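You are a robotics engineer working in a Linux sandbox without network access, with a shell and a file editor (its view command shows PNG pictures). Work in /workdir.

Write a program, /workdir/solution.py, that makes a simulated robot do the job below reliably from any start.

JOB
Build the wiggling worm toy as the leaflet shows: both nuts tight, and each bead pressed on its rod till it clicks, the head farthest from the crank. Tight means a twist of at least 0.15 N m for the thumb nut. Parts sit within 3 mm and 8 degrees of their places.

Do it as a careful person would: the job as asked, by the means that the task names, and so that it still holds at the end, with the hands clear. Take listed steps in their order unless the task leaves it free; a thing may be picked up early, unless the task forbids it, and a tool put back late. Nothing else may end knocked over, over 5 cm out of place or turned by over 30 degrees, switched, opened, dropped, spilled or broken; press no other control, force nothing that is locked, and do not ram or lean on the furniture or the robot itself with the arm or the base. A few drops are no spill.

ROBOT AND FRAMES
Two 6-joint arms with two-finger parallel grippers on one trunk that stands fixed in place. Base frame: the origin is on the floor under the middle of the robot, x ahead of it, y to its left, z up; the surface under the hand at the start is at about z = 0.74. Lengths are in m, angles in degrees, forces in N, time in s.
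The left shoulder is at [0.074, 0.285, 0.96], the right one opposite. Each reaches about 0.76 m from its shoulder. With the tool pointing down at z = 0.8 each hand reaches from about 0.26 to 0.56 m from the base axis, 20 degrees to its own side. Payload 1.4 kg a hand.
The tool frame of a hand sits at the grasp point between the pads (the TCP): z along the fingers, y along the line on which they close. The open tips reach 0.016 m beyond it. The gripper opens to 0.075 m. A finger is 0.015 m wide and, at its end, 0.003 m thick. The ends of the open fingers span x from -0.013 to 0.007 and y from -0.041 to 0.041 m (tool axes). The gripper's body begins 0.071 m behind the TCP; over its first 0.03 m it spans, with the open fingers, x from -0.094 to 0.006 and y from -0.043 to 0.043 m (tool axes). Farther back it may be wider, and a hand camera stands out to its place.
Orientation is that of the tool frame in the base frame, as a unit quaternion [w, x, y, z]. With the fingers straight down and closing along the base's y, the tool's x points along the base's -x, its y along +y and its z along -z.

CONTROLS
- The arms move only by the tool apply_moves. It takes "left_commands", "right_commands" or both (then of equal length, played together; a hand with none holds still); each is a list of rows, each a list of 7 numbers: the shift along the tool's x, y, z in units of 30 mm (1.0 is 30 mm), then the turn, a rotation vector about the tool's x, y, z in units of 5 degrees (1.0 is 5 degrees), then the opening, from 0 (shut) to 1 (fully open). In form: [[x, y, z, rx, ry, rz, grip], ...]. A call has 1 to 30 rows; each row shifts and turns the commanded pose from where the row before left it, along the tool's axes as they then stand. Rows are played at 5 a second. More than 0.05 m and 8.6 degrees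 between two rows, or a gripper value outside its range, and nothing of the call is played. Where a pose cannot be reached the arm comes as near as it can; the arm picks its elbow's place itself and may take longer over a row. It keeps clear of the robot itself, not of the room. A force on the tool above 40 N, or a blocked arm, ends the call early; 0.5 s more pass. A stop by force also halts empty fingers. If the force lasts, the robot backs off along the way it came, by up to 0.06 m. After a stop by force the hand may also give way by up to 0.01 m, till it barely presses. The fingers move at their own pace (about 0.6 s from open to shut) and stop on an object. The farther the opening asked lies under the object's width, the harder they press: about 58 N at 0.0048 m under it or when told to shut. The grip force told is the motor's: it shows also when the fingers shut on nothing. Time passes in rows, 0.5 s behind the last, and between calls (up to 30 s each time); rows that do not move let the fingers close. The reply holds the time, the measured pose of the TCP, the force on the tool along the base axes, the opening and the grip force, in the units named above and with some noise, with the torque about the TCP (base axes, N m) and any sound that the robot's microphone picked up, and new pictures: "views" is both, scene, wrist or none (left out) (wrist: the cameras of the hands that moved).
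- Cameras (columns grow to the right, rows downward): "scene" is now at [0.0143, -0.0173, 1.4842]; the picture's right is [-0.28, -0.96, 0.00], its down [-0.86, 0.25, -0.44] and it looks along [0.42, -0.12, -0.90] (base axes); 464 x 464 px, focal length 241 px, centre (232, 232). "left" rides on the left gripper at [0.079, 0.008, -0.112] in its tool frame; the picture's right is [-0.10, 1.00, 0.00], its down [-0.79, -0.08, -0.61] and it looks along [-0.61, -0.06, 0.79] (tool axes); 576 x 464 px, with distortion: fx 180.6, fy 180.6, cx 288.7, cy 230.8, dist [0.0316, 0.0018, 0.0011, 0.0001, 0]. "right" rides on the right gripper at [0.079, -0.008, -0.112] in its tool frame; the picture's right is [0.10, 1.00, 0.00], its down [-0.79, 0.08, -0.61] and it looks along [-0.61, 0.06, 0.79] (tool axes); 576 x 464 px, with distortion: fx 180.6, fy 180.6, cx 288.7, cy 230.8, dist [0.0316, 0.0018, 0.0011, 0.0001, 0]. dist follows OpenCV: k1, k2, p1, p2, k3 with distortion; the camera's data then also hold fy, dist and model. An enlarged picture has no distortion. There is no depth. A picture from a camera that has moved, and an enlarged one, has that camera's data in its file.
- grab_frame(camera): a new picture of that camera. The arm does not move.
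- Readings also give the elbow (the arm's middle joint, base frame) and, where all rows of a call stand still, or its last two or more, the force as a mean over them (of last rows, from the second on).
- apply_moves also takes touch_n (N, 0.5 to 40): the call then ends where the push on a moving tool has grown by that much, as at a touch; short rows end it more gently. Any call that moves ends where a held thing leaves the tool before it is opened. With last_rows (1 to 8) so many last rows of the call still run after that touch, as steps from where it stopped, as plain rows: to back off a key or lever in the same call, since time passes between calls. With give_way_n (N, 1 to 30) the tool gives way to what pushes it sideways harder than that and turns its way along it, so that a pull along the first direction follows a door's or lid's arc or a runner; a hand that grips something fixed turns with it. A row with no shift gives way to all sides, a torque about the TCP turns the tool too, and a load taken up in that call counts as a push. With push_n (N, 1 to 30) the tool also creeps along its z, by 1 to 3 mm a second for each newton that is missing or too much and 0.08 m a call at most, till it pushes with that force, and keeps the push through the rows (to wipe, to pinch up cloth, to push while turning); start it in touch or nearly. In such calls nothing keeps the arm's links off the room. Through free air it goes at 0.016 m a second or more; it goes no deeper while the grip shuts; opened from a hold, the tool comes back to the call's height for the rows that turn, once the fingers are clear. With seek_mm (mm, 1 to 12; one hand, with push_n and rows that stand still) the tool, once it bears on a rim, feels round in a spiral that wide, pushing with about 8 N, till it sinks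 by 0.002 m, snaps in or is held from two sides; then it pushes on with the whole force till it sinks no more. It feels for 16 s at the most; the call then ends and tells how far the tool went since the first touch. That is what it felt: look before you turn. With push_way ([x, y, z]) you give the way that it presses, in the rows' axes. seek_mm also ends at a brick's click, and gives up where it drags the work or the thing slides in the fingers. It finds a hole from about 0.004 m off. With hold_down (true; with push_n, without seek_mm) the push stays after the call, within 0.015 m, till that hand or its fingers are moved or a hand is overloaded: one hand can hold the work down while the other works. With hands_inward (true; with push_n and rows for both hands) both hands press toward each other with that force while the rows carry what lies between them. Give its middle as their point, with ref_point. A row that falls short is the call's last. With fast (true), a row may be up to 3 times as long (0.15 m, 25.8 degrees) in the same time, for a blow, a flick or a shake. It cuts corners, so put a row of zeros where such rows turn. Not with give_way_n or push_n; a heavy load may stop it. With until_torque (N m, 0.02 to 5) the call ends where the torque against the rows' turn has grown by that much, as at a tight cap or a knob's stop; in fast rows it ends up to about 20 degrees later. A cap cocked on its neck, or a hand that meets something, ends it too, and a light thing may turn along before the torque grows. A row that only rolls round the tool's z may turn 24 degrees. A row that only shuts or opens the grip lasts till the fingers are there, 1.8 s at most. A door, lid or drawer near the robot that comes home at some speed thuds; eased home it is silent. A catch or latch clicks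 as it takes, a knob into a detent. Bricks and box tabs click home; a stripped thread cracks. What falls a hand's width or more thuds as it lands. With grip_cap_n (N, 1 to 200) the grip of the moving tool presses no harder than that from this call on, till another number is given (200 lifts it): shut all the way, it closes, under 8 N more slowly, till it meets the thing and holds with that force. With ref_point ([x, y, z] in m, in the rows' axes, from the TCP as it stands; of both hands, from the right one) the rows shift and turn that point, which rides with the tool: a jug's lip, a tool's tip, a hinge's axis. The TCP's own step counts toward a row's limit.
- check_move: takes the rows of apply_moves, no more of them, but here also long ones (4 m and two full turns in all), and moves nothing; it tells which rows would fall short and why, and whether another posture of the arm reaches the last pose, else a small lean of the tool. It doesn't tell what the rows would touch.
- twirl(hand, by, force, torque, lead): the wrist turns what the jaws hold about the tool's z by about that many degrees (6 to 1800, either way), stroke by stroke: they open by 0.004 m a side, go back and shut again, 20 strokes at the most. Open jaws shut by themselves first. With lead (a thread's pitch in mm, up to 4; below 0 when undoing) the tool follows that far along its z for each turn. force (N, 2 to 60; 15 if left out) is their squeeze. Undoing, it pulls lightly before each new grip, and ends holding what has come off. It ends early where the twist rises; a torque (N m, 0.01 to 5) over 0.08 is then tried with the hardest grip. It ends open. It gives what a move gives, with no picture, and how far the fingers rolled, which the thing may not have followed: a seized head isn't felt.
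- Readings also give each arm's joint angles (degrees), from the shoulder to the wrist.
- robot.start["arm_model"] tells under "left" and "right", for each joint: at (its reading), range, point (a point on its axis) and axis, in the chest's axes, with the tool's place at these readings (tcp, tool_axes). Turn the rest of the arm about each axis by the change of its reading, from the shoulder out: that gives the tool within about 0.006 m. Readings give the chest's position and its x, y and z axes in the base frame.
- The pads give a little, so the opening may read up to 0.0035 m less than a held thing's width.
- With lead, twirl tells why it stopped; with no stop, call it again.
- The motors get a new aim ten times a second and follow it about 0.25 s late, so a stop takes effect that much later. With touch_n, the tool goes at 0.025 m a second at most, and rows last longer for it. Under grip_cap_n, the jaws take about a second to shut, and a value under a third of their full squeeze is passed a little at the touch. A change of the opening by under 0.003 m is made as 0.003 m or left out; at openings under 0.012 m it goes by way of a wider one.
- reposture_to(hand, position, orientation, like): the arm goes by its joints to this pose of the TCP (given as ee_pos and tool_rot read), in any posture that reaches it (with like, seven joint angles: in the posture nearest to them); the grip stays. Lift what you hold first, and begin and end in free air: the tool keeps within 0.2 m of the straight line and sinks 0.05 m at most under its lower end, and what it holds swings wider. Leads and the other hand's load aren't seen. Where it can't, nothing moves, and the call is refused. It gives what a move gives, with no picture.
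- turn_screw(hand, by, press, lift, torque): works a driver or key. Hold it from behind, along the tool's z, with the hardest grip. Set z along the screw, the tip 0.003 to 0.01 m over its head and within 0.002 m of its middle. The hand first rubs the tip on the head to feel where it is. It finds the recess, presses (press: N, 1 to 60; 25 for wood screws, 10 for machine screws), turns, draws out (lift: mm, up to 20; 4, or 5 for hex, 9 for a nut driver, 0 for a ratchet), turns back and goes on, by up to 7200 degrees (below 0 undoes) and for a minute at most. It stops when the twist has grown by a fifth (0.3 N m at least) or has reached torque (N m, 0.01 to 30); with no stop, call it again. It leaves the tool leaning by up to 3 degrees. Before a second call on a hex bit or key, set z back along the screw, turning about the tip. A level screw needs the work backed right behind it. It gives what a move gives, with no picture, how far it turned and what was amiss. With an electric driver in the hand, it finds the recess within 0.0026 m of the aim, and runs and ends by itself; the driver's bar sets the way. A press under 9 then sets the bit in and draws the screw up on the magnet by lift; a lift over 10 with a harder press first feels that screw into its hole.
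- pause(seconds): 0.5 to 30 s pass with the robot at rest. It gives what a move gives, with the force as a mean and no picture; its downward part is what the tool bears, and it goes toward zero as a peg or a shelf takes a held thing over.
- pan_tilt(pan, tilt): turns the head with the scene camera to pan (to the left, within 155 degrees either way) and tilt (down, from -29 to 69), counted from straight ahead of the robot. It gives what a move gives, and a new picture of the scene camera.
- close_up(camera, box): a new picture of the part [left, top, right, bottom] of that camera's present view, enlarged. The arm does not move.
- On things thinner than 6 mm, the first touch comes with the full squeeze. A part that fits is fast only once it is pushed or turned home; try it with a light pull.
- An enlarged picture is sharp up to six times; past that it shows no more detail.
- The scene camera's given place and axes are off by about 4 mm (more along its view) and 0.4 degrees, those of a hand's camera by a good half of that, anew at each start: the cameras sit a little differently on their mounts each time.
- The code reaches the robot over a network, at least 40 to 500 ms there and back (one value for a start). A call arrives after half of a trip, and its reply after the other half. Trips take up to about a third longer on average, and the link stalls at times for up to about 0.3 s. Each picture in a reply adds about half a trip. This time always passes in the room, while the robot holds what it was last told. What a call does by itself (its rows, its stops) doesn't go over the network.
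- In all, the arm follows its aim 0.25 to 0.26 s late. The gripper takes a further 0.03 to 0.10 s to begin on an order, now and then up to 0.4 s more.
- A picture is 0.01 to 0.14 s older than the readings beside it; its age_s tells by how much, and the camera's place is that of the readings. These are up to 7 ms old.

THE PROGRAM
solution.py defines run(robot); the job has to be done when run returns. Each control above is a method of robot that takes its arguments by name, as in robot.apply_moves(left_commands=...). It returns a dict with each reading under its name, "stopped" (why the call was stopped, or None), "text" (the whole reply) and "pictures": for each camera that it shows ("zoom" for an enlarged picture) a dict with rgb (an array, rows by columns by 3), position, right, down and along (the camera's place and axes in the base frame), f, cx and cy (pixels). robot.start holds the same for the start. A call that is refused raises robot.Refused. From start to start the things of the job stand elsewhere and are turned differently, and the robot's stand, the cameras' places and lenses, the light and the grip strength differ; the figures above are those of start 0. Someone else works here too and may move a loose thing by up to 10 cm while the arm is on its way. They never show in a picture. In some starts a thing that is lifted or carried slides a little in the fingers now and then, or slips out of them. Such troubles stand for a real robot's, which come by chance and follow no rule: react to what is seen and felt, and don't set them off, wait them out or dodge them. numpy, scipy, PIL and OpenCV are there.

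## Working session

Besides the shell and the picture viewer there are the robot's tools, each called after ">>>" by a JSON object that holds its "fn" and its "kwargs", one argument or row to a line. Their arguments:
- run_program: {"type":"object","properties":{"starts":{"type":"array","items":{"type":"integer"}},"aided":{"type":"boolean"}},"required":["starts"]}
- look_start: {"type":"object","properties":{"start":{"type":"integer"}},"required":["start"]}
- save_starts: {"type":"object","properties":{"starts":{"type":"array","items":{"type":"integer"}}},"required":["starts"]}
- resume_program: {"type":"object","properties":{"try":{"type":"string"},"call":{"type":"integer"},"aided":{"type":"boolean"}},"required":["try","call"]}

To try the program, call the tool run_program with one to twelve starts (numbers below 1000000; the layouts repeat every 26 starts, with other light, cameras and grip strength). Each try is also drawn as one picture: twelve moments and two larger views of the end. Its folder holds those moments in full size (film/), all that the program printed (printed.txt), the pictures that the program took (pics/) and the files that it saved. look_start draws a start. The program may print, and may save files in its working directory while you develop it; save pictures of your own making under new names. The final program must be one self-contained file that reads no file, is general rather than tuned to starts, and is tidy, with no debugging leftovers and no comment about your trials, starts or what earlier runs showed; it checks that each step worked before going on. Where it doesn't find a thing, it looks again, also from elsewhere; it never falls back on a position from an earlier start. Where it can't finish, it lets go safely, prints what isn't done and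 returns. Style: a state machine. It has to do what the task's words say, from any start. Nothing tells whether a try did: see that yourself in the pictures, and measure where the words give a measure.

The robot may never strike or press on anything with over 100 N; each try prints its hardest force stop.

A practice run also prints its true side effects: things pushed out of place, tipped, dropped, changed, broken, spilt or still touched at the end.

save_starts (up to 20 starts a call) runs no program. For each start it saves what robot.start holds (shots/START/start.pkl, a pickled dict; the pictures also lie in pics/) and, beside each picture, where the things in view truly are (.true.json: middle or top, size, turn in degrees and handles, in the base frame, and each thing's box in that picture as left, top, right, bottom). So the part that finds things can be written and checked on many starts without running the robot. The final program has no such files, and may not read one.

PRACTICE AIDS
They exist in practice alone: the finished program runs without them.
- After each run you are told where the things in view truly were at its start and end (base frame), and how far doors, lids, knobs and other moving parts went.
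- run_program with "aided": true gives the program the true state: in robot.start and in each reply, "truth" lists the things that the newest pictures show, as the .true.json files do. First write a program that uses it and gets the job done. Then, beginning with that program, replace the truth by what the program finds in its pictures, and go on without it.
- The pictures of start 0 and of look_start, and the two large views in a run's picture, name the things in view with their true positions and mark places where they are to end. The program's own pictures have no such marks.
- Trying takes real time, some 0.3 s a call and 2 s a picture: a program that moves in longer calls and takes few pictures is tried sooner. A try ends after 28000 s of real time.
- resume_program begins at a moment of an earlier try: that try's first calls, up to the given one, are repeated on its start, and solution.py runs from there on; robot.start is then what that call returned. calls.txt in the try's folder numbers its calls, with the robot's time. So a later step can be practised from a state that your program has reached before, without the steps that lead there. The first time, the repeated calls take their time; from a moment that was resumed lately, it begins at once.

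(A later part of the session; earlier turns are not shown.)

>>> {"fn": "run_program", "kwargs": {
  "starts": [208,209,216,131,157,130,234,236,243,247,252,259]
}}

```text
start 208: the program ran to its end; ended at 1964 s after 1485 calls; force stops 0; side effects: none; picture: runs/043_start208/film.png
truly, at the start (base frame, m): guide bar middle [0.215, -0.063, 0.758], turned -90.0 degrees; grass card middle [0.46, -0.063, 0.773], turned -90.0 degrees; push rod middle [0.27, 0.204, 0.791], turned -90.0 degrees; push rod middle [0.32, 0.204, 0.791], turned -90.0 degrees; push rod middle [0.37, 0.204, 0.791], turned -90.0 degrees; push rod middle [0.42, 0.204, 0.791], turned -90.0 degrees; push rod middle [0.27, 0.156, 0.791], turned -90.0 degrees; push rod middle [0.32, 0.156, 0.791], turned -90.0 degrees; push rod middle [0.37, 0.156, 0.791], turned -90.0 degrees; push rod middle [0.42, 0.156, 0.791], turned -90.0 degrees; thumb nut middle [0.277, -0.093, 0.755], turned 32.0 degrees; thumb nut middle [0.184, -0.257, 0.755], turned -65.0 degrees; head bead middle [0.346, -0.449, 0.753], turned 133.0 degrees; body bead middle [0.261, -0.27, 0.762], turned 123.0 degrees; body bead middle [0.43, -0.363, 0.762], turned -90.0 degrees; body bead middle [0.285, -0.16, 0.762], turned 21.0 degrees
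truly, at the end (base frame, m): guide bar middle [0.357, -0.057, 0.832], turned -91.0 degrees; grass card middle [0.324, -0.056, 0.784], turned -91.0 degrees; push rod middle [0.358, 0.017, 0.854], turned -106.0 degrees; push rod middle [0.36, 0.048, 0.857], turned -154.0 degrees; push rod middle [0.357, -0.012, 0.848], turned -122.0 degrees; push rod middle [0.356, -0.102, 0.855], turned -137.0 degrees; push rod middle [0.354, -0.162, 0.854], turned -124.0 degrees; push rod middle [0.357, -0.072, 0.849], turned -136.0 degrees; push rod middle [0.358, -0.042, 0.845], turned -88.0 degrees; push rod middle [0.355, -0.132, 0.857], turned -122.0 degrees; thumb nut middle [0.359, 0.089, 0.847], turned 54.0 degrees; thumb nut middle [0.353, -0.203, 0.847], turned 33.0 degrees; head bead middle [0.36, 0.048, 0.897], turned -92.0 degrees; body bead middle [0.358, -0.042, 0.885], turned 132.0 degrees; body bead middle [0.358, -0.072, 0.888], turned 19.0 degrees; body bead middle [0.356, -0.103, 0.894], turned -72.0 degrees
The toy is built.

start 209: the program ran to its end; ended at 714 s after 458 calls; force stops 0; side effects: none; picture: runs/043_start209/film.png
truly, at the start (base frame, m): guide bar middle [0.364, -0.057, 0.758], turned 88.0 degrees; grass card middle [0.61, -0.113, 0.773], turned -90.0 degrees; push rod middle [0.42, 0.154, 0.791], turned -90.0 degrees; push rod middle [0.47, 0.154, 0.791], turned -90.0 degrees; push rod middle [0.52, 0.154, 0.791], turned -90.0 degrees; push rod middle [0.57, 0.154, 0.791], turned -90.0 degrees; push rod middle [0.42, 0.106, 0.791], turned -90.0 degrees; push rod middle [0.47, 0.106, 0.791], turned -90.0 degrees; push rod middle [0.52, 0.106, 0.791], turned -90.0 degrees; push rod middle [0.57, 0.106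, 0.791], turned -90.0 degrees; thumb nut middle [0.428, -0.23, 0.755], turned -89.0 degrees; thumb nut middle [0.307, -0.227, 0.752], turned -8.0 degrees; head bead middle [0.607, -0.423, 0.762], turned 87.0 degrees; body bead middle [0.421, -0.121, 0.762], turned -6.0 degrees; body bead middle [0.668, -0.415, 0.762], turned -148.0 degrees; body bead middle [0.406, -0.303, 0.762], turned -75.0 degrees
truly, at the end (base frame, m): guide bar middle [0.511, -0.111, 0.832], turned 90.0 degrees; grass card middle [0.479, -0.112, 0.784], turned -90.0 degrees; push rod middle [0.42, 0.154, 0.791], turned -90.0 degrees; push rod middle [0.47, 0.154, 0.791], turned -90.0 degrees; push rod middle [0.57, 0.154, 0.791], turned -90.0 degrees; push rod middle [0.42, 0.106, 0.791], turned -90.0 degrees; push rod middle [0.47, 0.106, 0.791], turned -90.0 degrees; push rod middle [0.52, 0.106, 0.791], turned -90.0 degrees; push rod middle [0.57, 0.106, 0.791], turned -90.0 degrees; thumb nut middle [0.511, 0.035, 0.853], turned -76.0 degrees; thumb nut middle [0.307, -0.227, 0.752], turned -8.0 degrees; head bead middle [0.607, -0.423, 0.762], turned 87.0 degrees; body bead middle [0.421, -0.121, 0.762], turned -7.0 degrees; body bead middle [0.668, -0.415, 0.762], turned -148.0 degrees; body bead middle [0.406, -0.303, 0.762], turned -75.0 degrees; body bead middle [0.496, -0.431, 0.762], turned 60.0 degrees
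screw: the fingers don't hold the nut
screw: the fingers don't hold the nut
screw: the fingers don't hold the nut
screw: the fingers don't hold the nut
screw: the fingers don't hold the nut
screw: the fingers don't hold the nut
screw: the fingers don't hold the nut
screw: the fingers don't hold the nut
screw: the fingers don't hold the nut
screw: the fingers don't hold the nut
screw: the fingers don't hold the nut
screw: the fingers don't hold the nut
screw: the fingers don't hold the nut
screw: the fingers don't hold the nut
screw: the fingers don't hold the nut
screw: the fingers don't hold the nut
screw: the fingers don't hold the nut
screw: the fingers don't hold the nut
screw: the fingers don't hold the nut
screw: the fingers don't hold the nut
screw: the fingers don't hold the nut
screw: the fingers don't hold the nut
screw: the fingers don't hold the nut
Not done: thumb nut 1, thumb nut 2, push rod 8, push rod 7, push rod 6, push rod 5, push rod 4, push rod 3, push rod 2, push rod 1, grey bead on rod 2, grey bead on rod 4, grey bead on rod 6, grey bead on rod 8, blue bead on rod 3, blue bead on rod 5, blue bead on rod 7, head on rod 1

start 216: the program ran to its end; ended at 2022 s after 1513 calls; force stops 0; side effects: none; picture: runs/043_start216/film.png
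truly, at the start (base frame, m): guide bar middle [0.265, 0.094, 0.758], turned -93.0 degrees; grass card middle [0.51, 0.037, 0.773], turned -90.0 degrees; push rod middle [0.32, 0.304, 0.791], turned -90.0 degrees; push rod middle [0.37, 0.304, 0.791], turned -90.0 degrees; push rod middle [0.42, 0.304, 0.791], turned -90.0 degrees; push rod middle [0.47, 0.304, 0.791], turned -90.0 degrees; push rod middle [0.32, 0.256, 0.791], turned -90.0 degrees; push rod middle [0.37, 0.256, 0.791], turned -90.0 degrees; push rod middle [0.42, 0.256, 0.791], turned -90.0 degrees; push rod middle [0.47, 0.256, 0.791], turned -90.0 degrees; thumb nut middle [0.209, 0.084, 0.753], turned 101.0 degrees; thumb nut middle [0.276, -0.137, 0.755], turned 62.0 degrees; head bead middle [0.222, -0.357, 0.753], turned 164.0 degrees; body bead middle [0.59, -0.22, 0.762], turned -93.0 degrees; body bead middle [0.48, -0.263, 0.762], turned -90.0 degrees; body bead middle [0.196, -0.195, 0.753], turned 111.0 degrees
truly, at the end (base frame, m): guide bar middle [0.403, 0.04, 0.832], turned -89.0 degrees; grass card middle [0.37, 0.039, 0.784], turned -89.0 degrees; push rod middle [0.403, 0.145, 0.857], turned 146.0 degrees; push rod middle [0.404, 0.055, 0.845], turned -107.0 degrees; push rod middle [0.404, -0.006, 0.855], turned -111.0 degrees; push rod middle [0.403, -0.065, 0.854], turned -134.0 degrees; push rod middle [0.402, 0.115, 0.854], turned -85.0 degrees; push rod middle [0.402, 0.085, 0.848], turned -92.0 degrees; push rod middle [0.404, 0.025, 0.849], turned -106.0 degrees; push rod middle [0.405, -0.035, 0.857], turned -134.0 degrees; thumb nut middle [0.404, -0.106, 0.847], turned 37.0 degrees; thumb nut middle [0.401, 0.186, 0.847], turned 145.0 degrees; head bead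 middle [0.403, 0.145, 0.897], turned -89.0 degrees; body bead middle [0.404, -0.007, 0.894], turned -85.0 degrees; body bead middle [0.404, 0.024, 0.888], turned -18.0 degrees; body bead middle [0.402, -0.066, 0.893], turned 50.0 degrees
take: something is in the fingers' way
tighten: the nut isn't tight yet
The toy is built.

start 131: the program ran to its end; ended at 1780 s after 1379 calls; force stops 1, the hardest at 40 N; side effects: none; picture: runs/043_start131/film.png
truly, at the start (base frame, m): guide bar middle [0.364, -0.057, 0.758], turned 88.0 degrees; grass card middle [0.61, -0.113, 0.773], turned -90.0 degrees; push rod middle [0.42, 0.154, 0.791], turned -90.0 degrees; push rod middle [0.47, 0.154, 0.791], turned -90.0 degrees; push rod middle [0.52, 0.154, 0.791], turned -90.0 degrees; push rod middle [0.57, 0.154, 0.791], turned -90.0 degrees; push rod middle [0.42, 0.106, 0.791], turned -90.0 degrees; push rod middle [0.47, 0.106, 0.791], turned -90.0 degrees; push rod middle [0.52, 0.106, 0.791], turned -90.0 degrees; push rod middle [0.57, 0.106, 0.791], turned -90.0 degrees; thumb nut middle [0.428, -0.23, 0.755], turned -89.0 degrees; thumb nut middle [0.307, -0.227, 0.752], turned -8.0 degrees; head bead middle [0.607, -0.423, 0.762], turned 87.0 degrees; body bead middle [0.421, -0.121, 0.762], turned -6.0 degrees; body bead middle [0.668, -0.415, 0.762], turned -148.0 degrees; body bead middle [0.406, -0.303, 0.762], turned -75.0 degrees
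truly, at the end (base frame, m): guide bar middle [0.504, -0.107, 0.832], turned 88.0 degrees; grass card middle [0.473, -0.106, 0.784], turned -91.0 degrees; push rod middle [0.503, -0.152, 0.854], turned -137.0 degrees; push rod middle [0.506, -0.002, 0.857], turned -16.0 degrees; push rod middle [0.505, -0.031, 0.854], turned -107.0 degrees; push rod middle [0.504, -0.092, 0.845], turned -120.0 degrees; push rod middle [0.501, -0.212, 0.854], turned -130.0 degrees; push rod middle [0.501, -0.182, 0.857], turned -136.0 degrees; push rod middle [0.505, -0.121, 0.848], turned -107.0 degrees; push rod middle [0.505, -0.061, 0.848], turned -127.0 degrees; thumb nut middle [0.509, 0.04, 0.847], turned -74.0 degrees; thumb nut middle [0.501, -0.252, 0.847], turned -85.0 degrees; head bead middle [0.504, -0.002, 0.897], turned -92.0 degrees; body bead middle [0.504, -0.031, 0.894], turned 13.0 degrees; body bead middle [0.501, -0.182, 0.897], turned -45.0 degrees; body bead middle [0.503, -0.151, 0.894], turned -31.0 degrees
take: something is in the fingers' way
The toy is built.

start 157: the program ran to its end; ended at 1904 s after 1242 calls; force stops 0; side effects: none; picture: runs/043_start157/film.png
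truly, at the start (base frame, m): guide bar middle [0.364, -0.057, 0.758], turned 88.0 degrees; grass card middle [0.61, -0.113, 0.773], turned -90.0 degrees; push rod middle [0.42, 0.154, 0.791], turned -90.0 degrees; push rod middle [0.47, 0.154, 0.791], turned -90.0 degrees; push rod middle [0.52, 0.154, 0.791], turned -90.0 degrees; push rod middle [0.57, 0.154, 0.791], turned -90.0 degrees; push rod middle [0.42, 0.106, 0.791], turned -90.0 degrees; push rod middle [0.47, 0.106, 0.791], turned -90.0 degrees; push rod middle [0.52, 0.106, 0.791], turned -90.0 degrees; push rod middle [0.57, 0.106, 0.791], turned -90.0 degrees; thumb nut middle [0.428, -0.23, 0.755], turned -89.0 degrees; thumb nut middle [0.307, -0.227, 0.752], turned -8.0 degrees; head bead middle [0.607, -0.423, 0.762], turned 87.0 degrees; body bead middle [0.421, -0.121, 0.762], turned -6.0 degrees; body bead middle [0.668, -0.415, 0.762], turned -148.0 degrees; body bead middle [0.406, -0.303, 0.762], turned -75.0 degrees
truly, at the end (base frame, m): guide bar middle [0.507, -0.107, 0.832], turned 89.0 degrees; grass card middle [0.475, -0.106, 0.784], turned -91.0 degrees; push rod middle [0.506, -0.152, 0.854], turned -121.0 degrees; push rod middle [0.508, -0.121, 0.848], turned -121.0 degrees; push rod middle [0.564, 0.147, 0.775], turned -101.0 degrees; push rod middle [0.57, 0.154, 0.791], turned -90.0 degrees; push rod middle [0.506, -0.211, 0.854], turned -121.0 degrees; push rod middle [0.508, -0.181, 0.857], turned -136.0 degrees; push rod middle [0.52, 0.106, 0.791], turned -90.0 degrees; push rod middle [0.57, 0.106, 0.791], turned -90.0 degrees; thumb nut middle [0.508, 0.04, 0.847], turned -84.0 degrees; thumb nut middle [0.505, -0.252, 0.847], turned -83.0 degrees; head bead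 middle [0.607, -0.423, 0.762], turned 87.0 degrees; body bead middle [0.421, -0.121, 0.762], turned -7.0 degrees; body bead middle [0.668, -0.415, 0.762], turned -148.0 degrees; body bead middle [0.406, -0.303, 0.762], turned -75.0 degrees
insert: the left arm can't get where it has to
insert: the left arm can't get where it has to
set_down: the part can't be set down
set_down: the part can't be set down
set_down: the part can't be set down
set_down: the part can't be set down
Not done: push rod 4, push rod 3, push rod 2, push rod 1, grey bead on rod 2, grey bead on rod 4, grey bead on rod 6, grey bead on rod 8, blue bead on rod 3, blue bead on rod 5, blue bead on rod 7, head on rod 1

start 130: the program ran to its end; ended at 2129 s after 1532 calls; force stops 0; side effects: none; picture: runs/043_start130/film.png
truly, at the start (base frame, m): guide bar middle [0.215, -0.063, 0.758], turned -90.0 degrees; grass card middle [0.46, -0.063, 0.773], turned -90.0 degrees; push rod middle [0.27, 0.204, 0.791], turned -90.0 degrees; push rod middle [0.32, 0.204, 0.791], turned -90.0 degrees; push rod middle [0.37, 0.204, 0.791], turned -90.0 degrees; push rod middle [0.42, 0.204, 0.791], turned -90.0 degrees; push rod middle [0.27, 0.156, 0.791], turned -90.0 degrees; push rod middle [0.32, 0.156, 0.791], turned -90.0 degrees; push rod middle [0.37, 0.156, 0.791], turned -90.0 degrees; push rod middle [0.42, 0.156, 0.791], turned -90.0 degrees; thumb nut middle [0.277, -0.093, 0.755], turned 32.0 degrees; thumb nut middle [0.184, -0.257, 0.755], turned -65.0 degrees; head bead middle [0.346, -0.449, 0.753], turned 133.0 degrees; body bead middle [0.261, -0.27, 0.762], turned 123.0 degrees; body bead middle [0.43, -0.363, 0.762], turned -90.0 degrees; body bead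 middle [0.285, -0.16, 0.762], turned 21.0 degrees
truly, at the end (base frame, m): guide bar middle [0.359, -0.055, 0.832], turned -88.0 degrees; grass card middle [0.327, -0.056, 0.784], turned -88.0 degrees; push rod middle [0.356, 0.019, 0.854], turned -103.0 degrees; push rod middle [0.356, 0.05, 0.857], turned -170.0 degrees; push rod middle [0.357, -0.011, 0.848], turned -115.0 degrees; push rod middle [0.36, -0.07, 0.849], turned -141.0 degrees; push rod middle [0.362, -0.16, 0.854], turned -133.0 degrees; push rod middle [0.362, -0.13, 0.857], turned -126.0 degrees; push rod middle [0.359, -0.04, 0.845], turned -86.0 degrees; push rod middle [0.361, -0.1, 0.855], turned -114.0 degrees; thumb nut middle [0.353, 0.091, 0.847], turned 55.0 degrees; thumb nut middle [0.363, -0.201, 0.847], turned -95.0 degrees; head bead middle [0.357, 0.05, 0.897], turned -91.0 degrees; body bead middle [0.36, -0.04, 0.885], turned 132.0 degrees; body bead middle [0.36, -0.07, 0.888], turned 10.0 degrees; body bead middle [0.356, 0.019, 0.893], turned 52.0 degrees
The toy is built.

start 234: the program ran to its end; ended at 2023 s after 1577 calls; force stops 0; side effects: none; picture: runs/043_start234/film.png
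truly, at the start (base frame, m): guide bar middle [0.215, -0.063, 0.758], turned -90.0 degrees; grass card middle [0.46, -0.063, 0.773], turned -90.0 degrees; push rod middle [0.27, 0.204, 0.791], turned -90.0 degrees; push rod middle [0.32, 0.204, 0.791], turned -90.0 degrees; push rod middle [0.37, 0.204, 0.791], turned -90.0 degrees; push rod middle [0.42, 0.204, 0.791], turned -90.0 degrees; push rod middle [0.27, 0.156, 0.791], turned -90.0 degrees; push rod middle [0.32, 0.156, 0.791], turned -90.0 degrees; push rod middle [0.37, 0.156, 0.791], turned -90.0 degrees; push rod middle [0.42, 0.156, 0.791], turned -90.0 degrees; thumb nut middle [0.277, -0.093, 0.755], turned 32.0 degrees; thumb nut middle [0.184, -0.257, 0.755], turned -65.0 degrees; head bead middle [0.346, -0.449, 0.753], turned 133.0 degrees; body bead middle [0.261, -0.27, 0.762], turned 123.0 degrees; body bead middle [0.43, -0.363, 0.762], turned -90.0 degrees; body bead middle [0.285, -0.16, 0.762], turned 21.0 degrees
truly, at the end (base frame, m): guide bar middle [0.35, -0.059, 0.832], turned -91.0 degrees; grass card middle [0.318, -0.059, 0.784], turned -91.0 degrees; push rod middle [0.35, 0.016, 0.855], turned -106.0 degrees; push rod middle [0.35, 0.045, 0.857], turned -154.0 degrees; push rod middle [0.35, -0.014, 0.849], turned -106.0 degrees; push rod middle [0.349, -0.105, 0.853], turned -136.0 degrees; push rod middle [0.347, -0.165, 0.855], turned -112.0 degrees; push rod middle [0.35, -0.074, 0.848], turned -136.0 degrees; push rod middle [0.349, -0.044, 0.845], turned -106.0 degrees; push rod middle [0.347, -0.134, 0.857], turned -116.0 degrees; thumb nut middle [0.352, 0.087, 0.847], turned 52.0 degrees; thumb nut middle [0.348, -0.205, 0.847], turned -83.0 degrees; head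 bead middle [0.35, 0.046, 0.897], turned -92.0 degrees; body bead middle [0.348, 0.016, 0.894], turned 108.0 degrees; body bead middle [0.351, -0.074, 0.887], turned 17.0 degrees; body bead middle [0.349, -0.044, 0.885], turned 49.0 degrees
The toy is built.

start 236: the program ran to its end; ended at 1743 s after 1428 calls; force stops 0; side effects: none; picture: runs/043_start236/film.png
truly, at the start (base frame, m): guide bar middle [0.315, -0.063, 0.758], turned -90.0 degrees; grass card middle [0.56, -0.063, 0.773], turned -90.0 degrees; push rod middle [0.37, 0.204, 0.791], turned -90.0 degrees; push rod middle [0.42, 0.204, 0.791], turned -90.0 degrees; push rod middle [0.47, 0.204, 0.791], turned -90.0 degrees; push rod middle [0.52, 0.204, 0.791], turned -90.0 degrees; push rod middle [0.37, 0.156, 0.791], turned -90.0 degrees; push rod middle [0.42, 0.156, 0.791], turned -90.0 degrees; push rod middle [0.47, 0.156, 0.791], turned -90.0 degrees; push rod middle [0.52, 0.156, 0.791], turned -90.0 degrees; thumb nut middle [0.257, 0.048, 0.752], turned -163.0 degrees; thumb nut middle [0.252, -0.164, 0.746], turned 134.0 degrees; head bead middle [0.575, -0.445, 0.753], turned -39.0 degrees; body bead middle [0.279, -0.302, 0.762], turned 29.0 degrees; body bead middle [0.53, -0.363, 0.762], turned -90.0 degrees; body bead middle [0.363, -0.223, 0.762], turned -81.0 degrees
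truly, at the end (base frame, m): guide bar middle [0.459, -0.057, 0.832], turned -89.0 degrees; grass card middle [0.427, -0.057, 0.784], turned -89.0 degrees; push rod middle [0.456, 0.049, 0.857], turned -31.0 degrees; push rod middle [0.457, 0.019, 0.854], turned -104.0 degrees; push rod middle [0.458, -0.012, 0.848], turned -118.0 degrees; push rod middle [0.46, -0.071, 0.848], turned -115.0 degrees; push rod middle [0.462, -0.162, 0.854], turned -133.0 degrees; push rod middle [0.46, -0.131, 0.857], turned -120.0 degrees; push rod middle [0.46, -0.042, 0.845], turned -113.0 degrees; push rod middle [0.46, -0.102, 0.854], turned -97.0 degrees; thumb nut middle [0.456, 0.09, 0.847], turned 69.0 degrees; thumb nut middle [0.461, -0.202, 0.847], turned 128.0 degrees; head bead middle [0.454, 0.049, 0.897], turned -86.0 degrees; body bead middle [0.459, -0.102, 0.894], turned 148.0 degrees; body bead middle [0.457, -0.012, 0.887], turned 10.0 degrees; body bead middle [0.455, 0.018, 0.893], turned -49.0 degrees
The toy is built.

start 243: the program ran to its end; ended at 3237 s after 1905 calls; force stops 0; side effects: none; picture: runs/043_start243/film.png
truly, at the start (base frame, m): guide bar middle [0.415, -0.063, 0.758], turned -90.0 degrees; grass card middle [0.66, -0.063, 0.773], turned -90.0 degrees; push rod middle [0.47, 0.204, 0.791], turned -90.0 degrees; push rod middle [0.52, 0.204, 0.791], turned -90.0 degrees; push rod middle [0.57, 0.204, 0.791], turned -90.0 degrees; push rod middle [0.62, 0.204, 0.791], turned -90.0 degrees; push rod middle [0.47, 0.156, 0.791], turned -90.0 degrees; push rod middle [0.52, 0.156, 0.791], turned -90.0 degrees; push rod middle [0.57, 0.156, 0.791], turned -90.0 degrees; thumb nut middle [0.48, -0.048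, 0.755], turned -168.0 degrees; thumb nut middle [0.357, -0.084, 0.752], turned -154.0 degrees; head bead middle [0.561, -0.465, 0.753], turned 171.0 degrees; body bead middle [0.462, -0.331, 0.762], turned -93.0 degrees; body bead middle [0.63, -0.363, 0.762], turned -90.0 degrees; body bead middle [0.352, -0.231, 0.753], turned 53.0 degrees; body bead middle [0.442, -0.408, 0.754], turned 110.0 degrees
truly, at the end (base frame, m): guide bar middle [0.549, -0.057, 0.832], turned -88.0 degrees; grass card middle [0.517, -0.057, 0.784], turned -88.0 degrees; push rod middle [0.546, -0.012, 0.848], turned -102.0 degrees; push rod middle [0.548, -0.042, 0.845], turned -123.0 degrees; push rod middle [0.55, -0.071, 0.848], turned -134.0 degrees; push rod middle [0.546, 0.017, 0.854], turned -104.0 degrees; push rod middle [0.552, -0.162, 0.854], turned -127.0 degrees; push rod middle [0.55, -0.132, 0.857], turned -119.0 degrees; push rod middle [0.551, -0.101, 0.854], turned -133.0 degrees; push rod middle [0.544, 0.048, 0.857], turned 114.0 degrees; thumb nut middle [0.544, 0.09, 0.847], turned -156.0 degrees; thumb nut middle [0.554, -0.202, 0.847], turned 108.0 degrees; head bead middle [0.542, 0.048, 0.897], turned -86.0 degrees; body bead middle [0.546, -0.042, 0.885], turned -51.0 degrees; body bead middle [0.545, -0.012, 0.887], turned -13.0 degrees; body bead middle [0.551, -0.1, 0.894], turned 102.0 degrees
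take: something is in the fingers' way
take: something is in the fingers' way
The toy is built.

start 247: the program ran to its end; ended at 2316 s after 1576 calls; force stops 0; side effects: none; picture: runs/043_start247/film.png
truly, at the start (base frame, m): guide bar middle [0.365, 0.087, 0.758], turned -90.0 degrees; grass card middle [0.61, 0.087, 0.773], turned -90.0 degrees; push rod middle [0.42, 0.354, 0.791], turned -90.0 degrees; push rod middle [0.47, 0.354, 0.791], turned -90.0 degrees; push rod middle [0.52, 0.354, 0.791], turned -90.0 degrees; push rod middle [0.57, 0.354, 0.791], turned -90.0 degrees; push rod middle [0.42, 0.306, 0.791], turned -90.0 degrees; push rod middle [0.47, 0.306, 0.791], turned -90.0 degrees; push rod middle [0.52, 0.306, 0.791], turned -90.0 degrees; push rod middle [0.57, 0.306, 0.791], turned -90.0 degrees; thumb nut middle [0.422, 0.142, 0.755], turned -82.0 degrees; thumb nut middle [0.335, -0.176, 0.755], turned -22.0 degrees; head bead middle [0.523, -0.261, 0.753], turned -144.0 degrees; body bead middle [0.413, 0.059, 0.762], turned 121.0 degrees; body bead middle [0.58, -0.213, 0.762], turned -90.0 degrees; body bead middle [0.446, -0.177, 0.762], turned -127.0 degrees
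truly, at the end (base frame, m): guide bar middle [0.506, 0.088, 0.832], turned -90.0 degrees; grass card middle [0.474, 0.087, 0.784], turned -90.0 degrees; push rod middle [0.505, 0.193, 0.857], turned -68.0 degrees; push rod middle [0.505, 0.102, 0.845], turned -127.0 degrees; push rod middle [0.506, 0.042, 0.853], turned -129.0 degrees; push rod middle [0.505, 0.132, 0.849], turned -105.0 degrees; push rod middle [0.504, 0.162, 0.855], turned -105.0 degrees; push rod middle [0.506, 0.073, 0.847], turned -106.0 degrees; push rod middle [0.505, 0.012, 0.857], turned -118.0 degrees; push rod middle [0.505, -0.018, 0.855], turned -131.0 degrees; thumb nut middle [0.505, 0.233, 0.847], turned -69.0 degrees; thumb nut middle [0.506, -0.059, 0.847], turned -24.0 degrees; head bead middle [0.504, 0.193, 0.897], turned -93.0 degrees; body bead middle [0.503, 0.162, 0.894], turned 106.0 degrees; body bead middle [0.503, 0.132, 0.888], turned -33.0 degrees; body bead middle [0.506, 0.042, 0.893], turned -86.0 degrees
The toy is built.

start 252: the program ran to its end; ended at 2368 s after 1576 calls; force stops 0; side effects: none; picture: runs/043_start252/film.png
truly, at the start (base frame, m): guide bar middle [0.415, -0.013, 0.758], turned -90.0 degrees; grass card middle [0.66, -0.013, 0.773], turned -90.0 degrees; push rod middle [0.47, 0.254, 0.791], turned -90.0 degrees; push rod middle [0.52, 0.254, 0.791], turned -90.0 degrees; push rod middle [0.57, 0.254, 0.791], turned -90.0 degrees; push rod middle [0.62, 0.254, 0.791], turned -90.0 degrees; push rod middle [0.47, 0.206, 0.791], turned -90.0 degrees; push rod middle [0.52, 0.206, 0.791], turned -90.0 degrees; push rod middle [0.57, 0.206, 0.791], turned -90.0 degrees; thumb nut middle [0.352, 0.052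, 0.746], turned -23.0 degrees; thumb nut middle [0.36, -0.098, 0.753], turned 34.0 degrees; head bead middle [0.548, -0.394, 0.753], turned 140.0 degrees; body bead middle [0.417, -0.212, 0.762], turned 149.0 degrees; body bead middle [0.63, -0.313, 0.762], turned -90.0 degrees; body bead middle [0.481, -0.198, 0.762], turned -126.0 degrees; body bead middle [0.477, -0.359, 0.753], turned -8.0 degrees
truly, at the end (base frame, m): guide bar middle [0.547, -0.011, 0.832], turned -91.0 degrees; grass card middle [0.516, -0.01, 0.784], turned -91.0 degrees; push rod middle [0.548, 0.035, 0.848], turned -103.0 degrees; push rod middle [0.547, -0.025, 0.848], turned -115.0 degrees; push rod middle [0.545, -0.086, 0.857], turned -120.0 degrees; push rod middle [0.548, 0.065, 0.854], turned -106.0 degrees; push rod middle [0.544, -0.115, 0.854], turned -106.0 degrees; push rod middle [0.547, 0.004, 0.845], turned -105.0 degrees; push rod middle [0.547, -0.057, 0.854], turned -126.0 degrees; push rod middle [0.549, 0.095, 0.857], turned -88.0 degrees; thumb nut middle [0.551, 0.136, 0.847], turned -36.0 degrees; thumb nut middle [0.545, -0.156, 0.847], turned -57.0 degrees; head bead middle [0.547, 0.095, 0.897], turned -92.0 degrees; body bead middle [0.548, -0.058, 0.894], turned 177.0 degrees; body bead middle [0.546, 0.035, 0.888], turned -12.0 degrees; body bead middle [0.545, 0.004, 0.885], turned -81.0 degrees
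The toy is built.

start 259: the program ran to its end; ended at 2366 s after 1537 calls; force stops 0; side effects: none; picture: runs/043_start259/film.png
truly, at the start (base frame, m): guide bar middle [0.265, -0.013, 0.758], turned -90.0 degrees; grass card middle [0.51, -0.013, 0.773], turned -90.0 degrees; push rod middle [0.32, 0.254, 0.791], turned -90.0 degrees; push rod middle [0.37, 0.254, 0.791], turned -90.0 degrees; push rod middle [0.42, 0.254, 0.791], turned -90.0 degrees; push rod middle [0.47, 0.254, 0.791], turned -90.0 degrees; push rod middle [0.32, 0.206, 0.791], turned -90.0 degrees; push rod middle [0.37, 0.206, 0.791], turned -90.0 degrees; push rod middle [0.42, 0.206, 0.791], turned -90.0 degrees; push rod middle [0.47, 0.206, 0.791], turned -90.0 degrees; thumb nut middle [0.208, 0.057, 0.752], turned -77.0 degrees; thumb nut middle [0.243, -0.209, 0.755], turned 153.0 degrees; head bead middle [0.392, -0.376, 0.753], turned -179.0 degrees; body bead middle [0.314, -0.164, 0.762], turned -29.0 degrees; body bead middle [0.48, -0.313, 0.762], turned -90.0 degrees; body bead middle [0.253, -0.291, 0.762], turned 151.0 degrees
truly, at the end (base frame, m): guide bar middle [0.405, -0.012, 0.832], turned -90.0 degrees; grass card middle [0.373, -0.012, 0.784], turned -90.0 degrees; push rod middle [0.403, 0.093, 0.857], turned 87.0 degrees; push rod middle [0.404, 0.033, 0.848], turned -127.0 degrees; push rod middle [0.406, -0.027, 0.848], turned -105.0 degrees; push rod middle [0.405, -0.087, 0.857], turned -134.0 degrees; push rod middle [0.403, 0.063, 0.854], turned -106.0 degrees; push rod middle [0.406, 0.003, 0.845], turned -89.0 degrees; push rod middle [0.406, -0.057, 0.854], turned -104.0 degrees; push rod middle [0.405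, -0.117, 0.854], turned -117.0 degrees; thumb nut middle [0.406, -0.158, 0.847], turned -158.0 degrees; thumb nut middle [0.404, 0.134, 0.847], turned -144.0 degrees; head bead middle [0.401, 0.093, 0.897], turned -90.0 degrees; body bead middle [0.401, 0.063, 0.893], turned -31.0 degrees; body bead middle [0.406, -0.027, 0.888], turned -15.0 degrees; body bead middle [0.406, -0.056, 0.894], turned 178.0 degrees
The toy is built.
```

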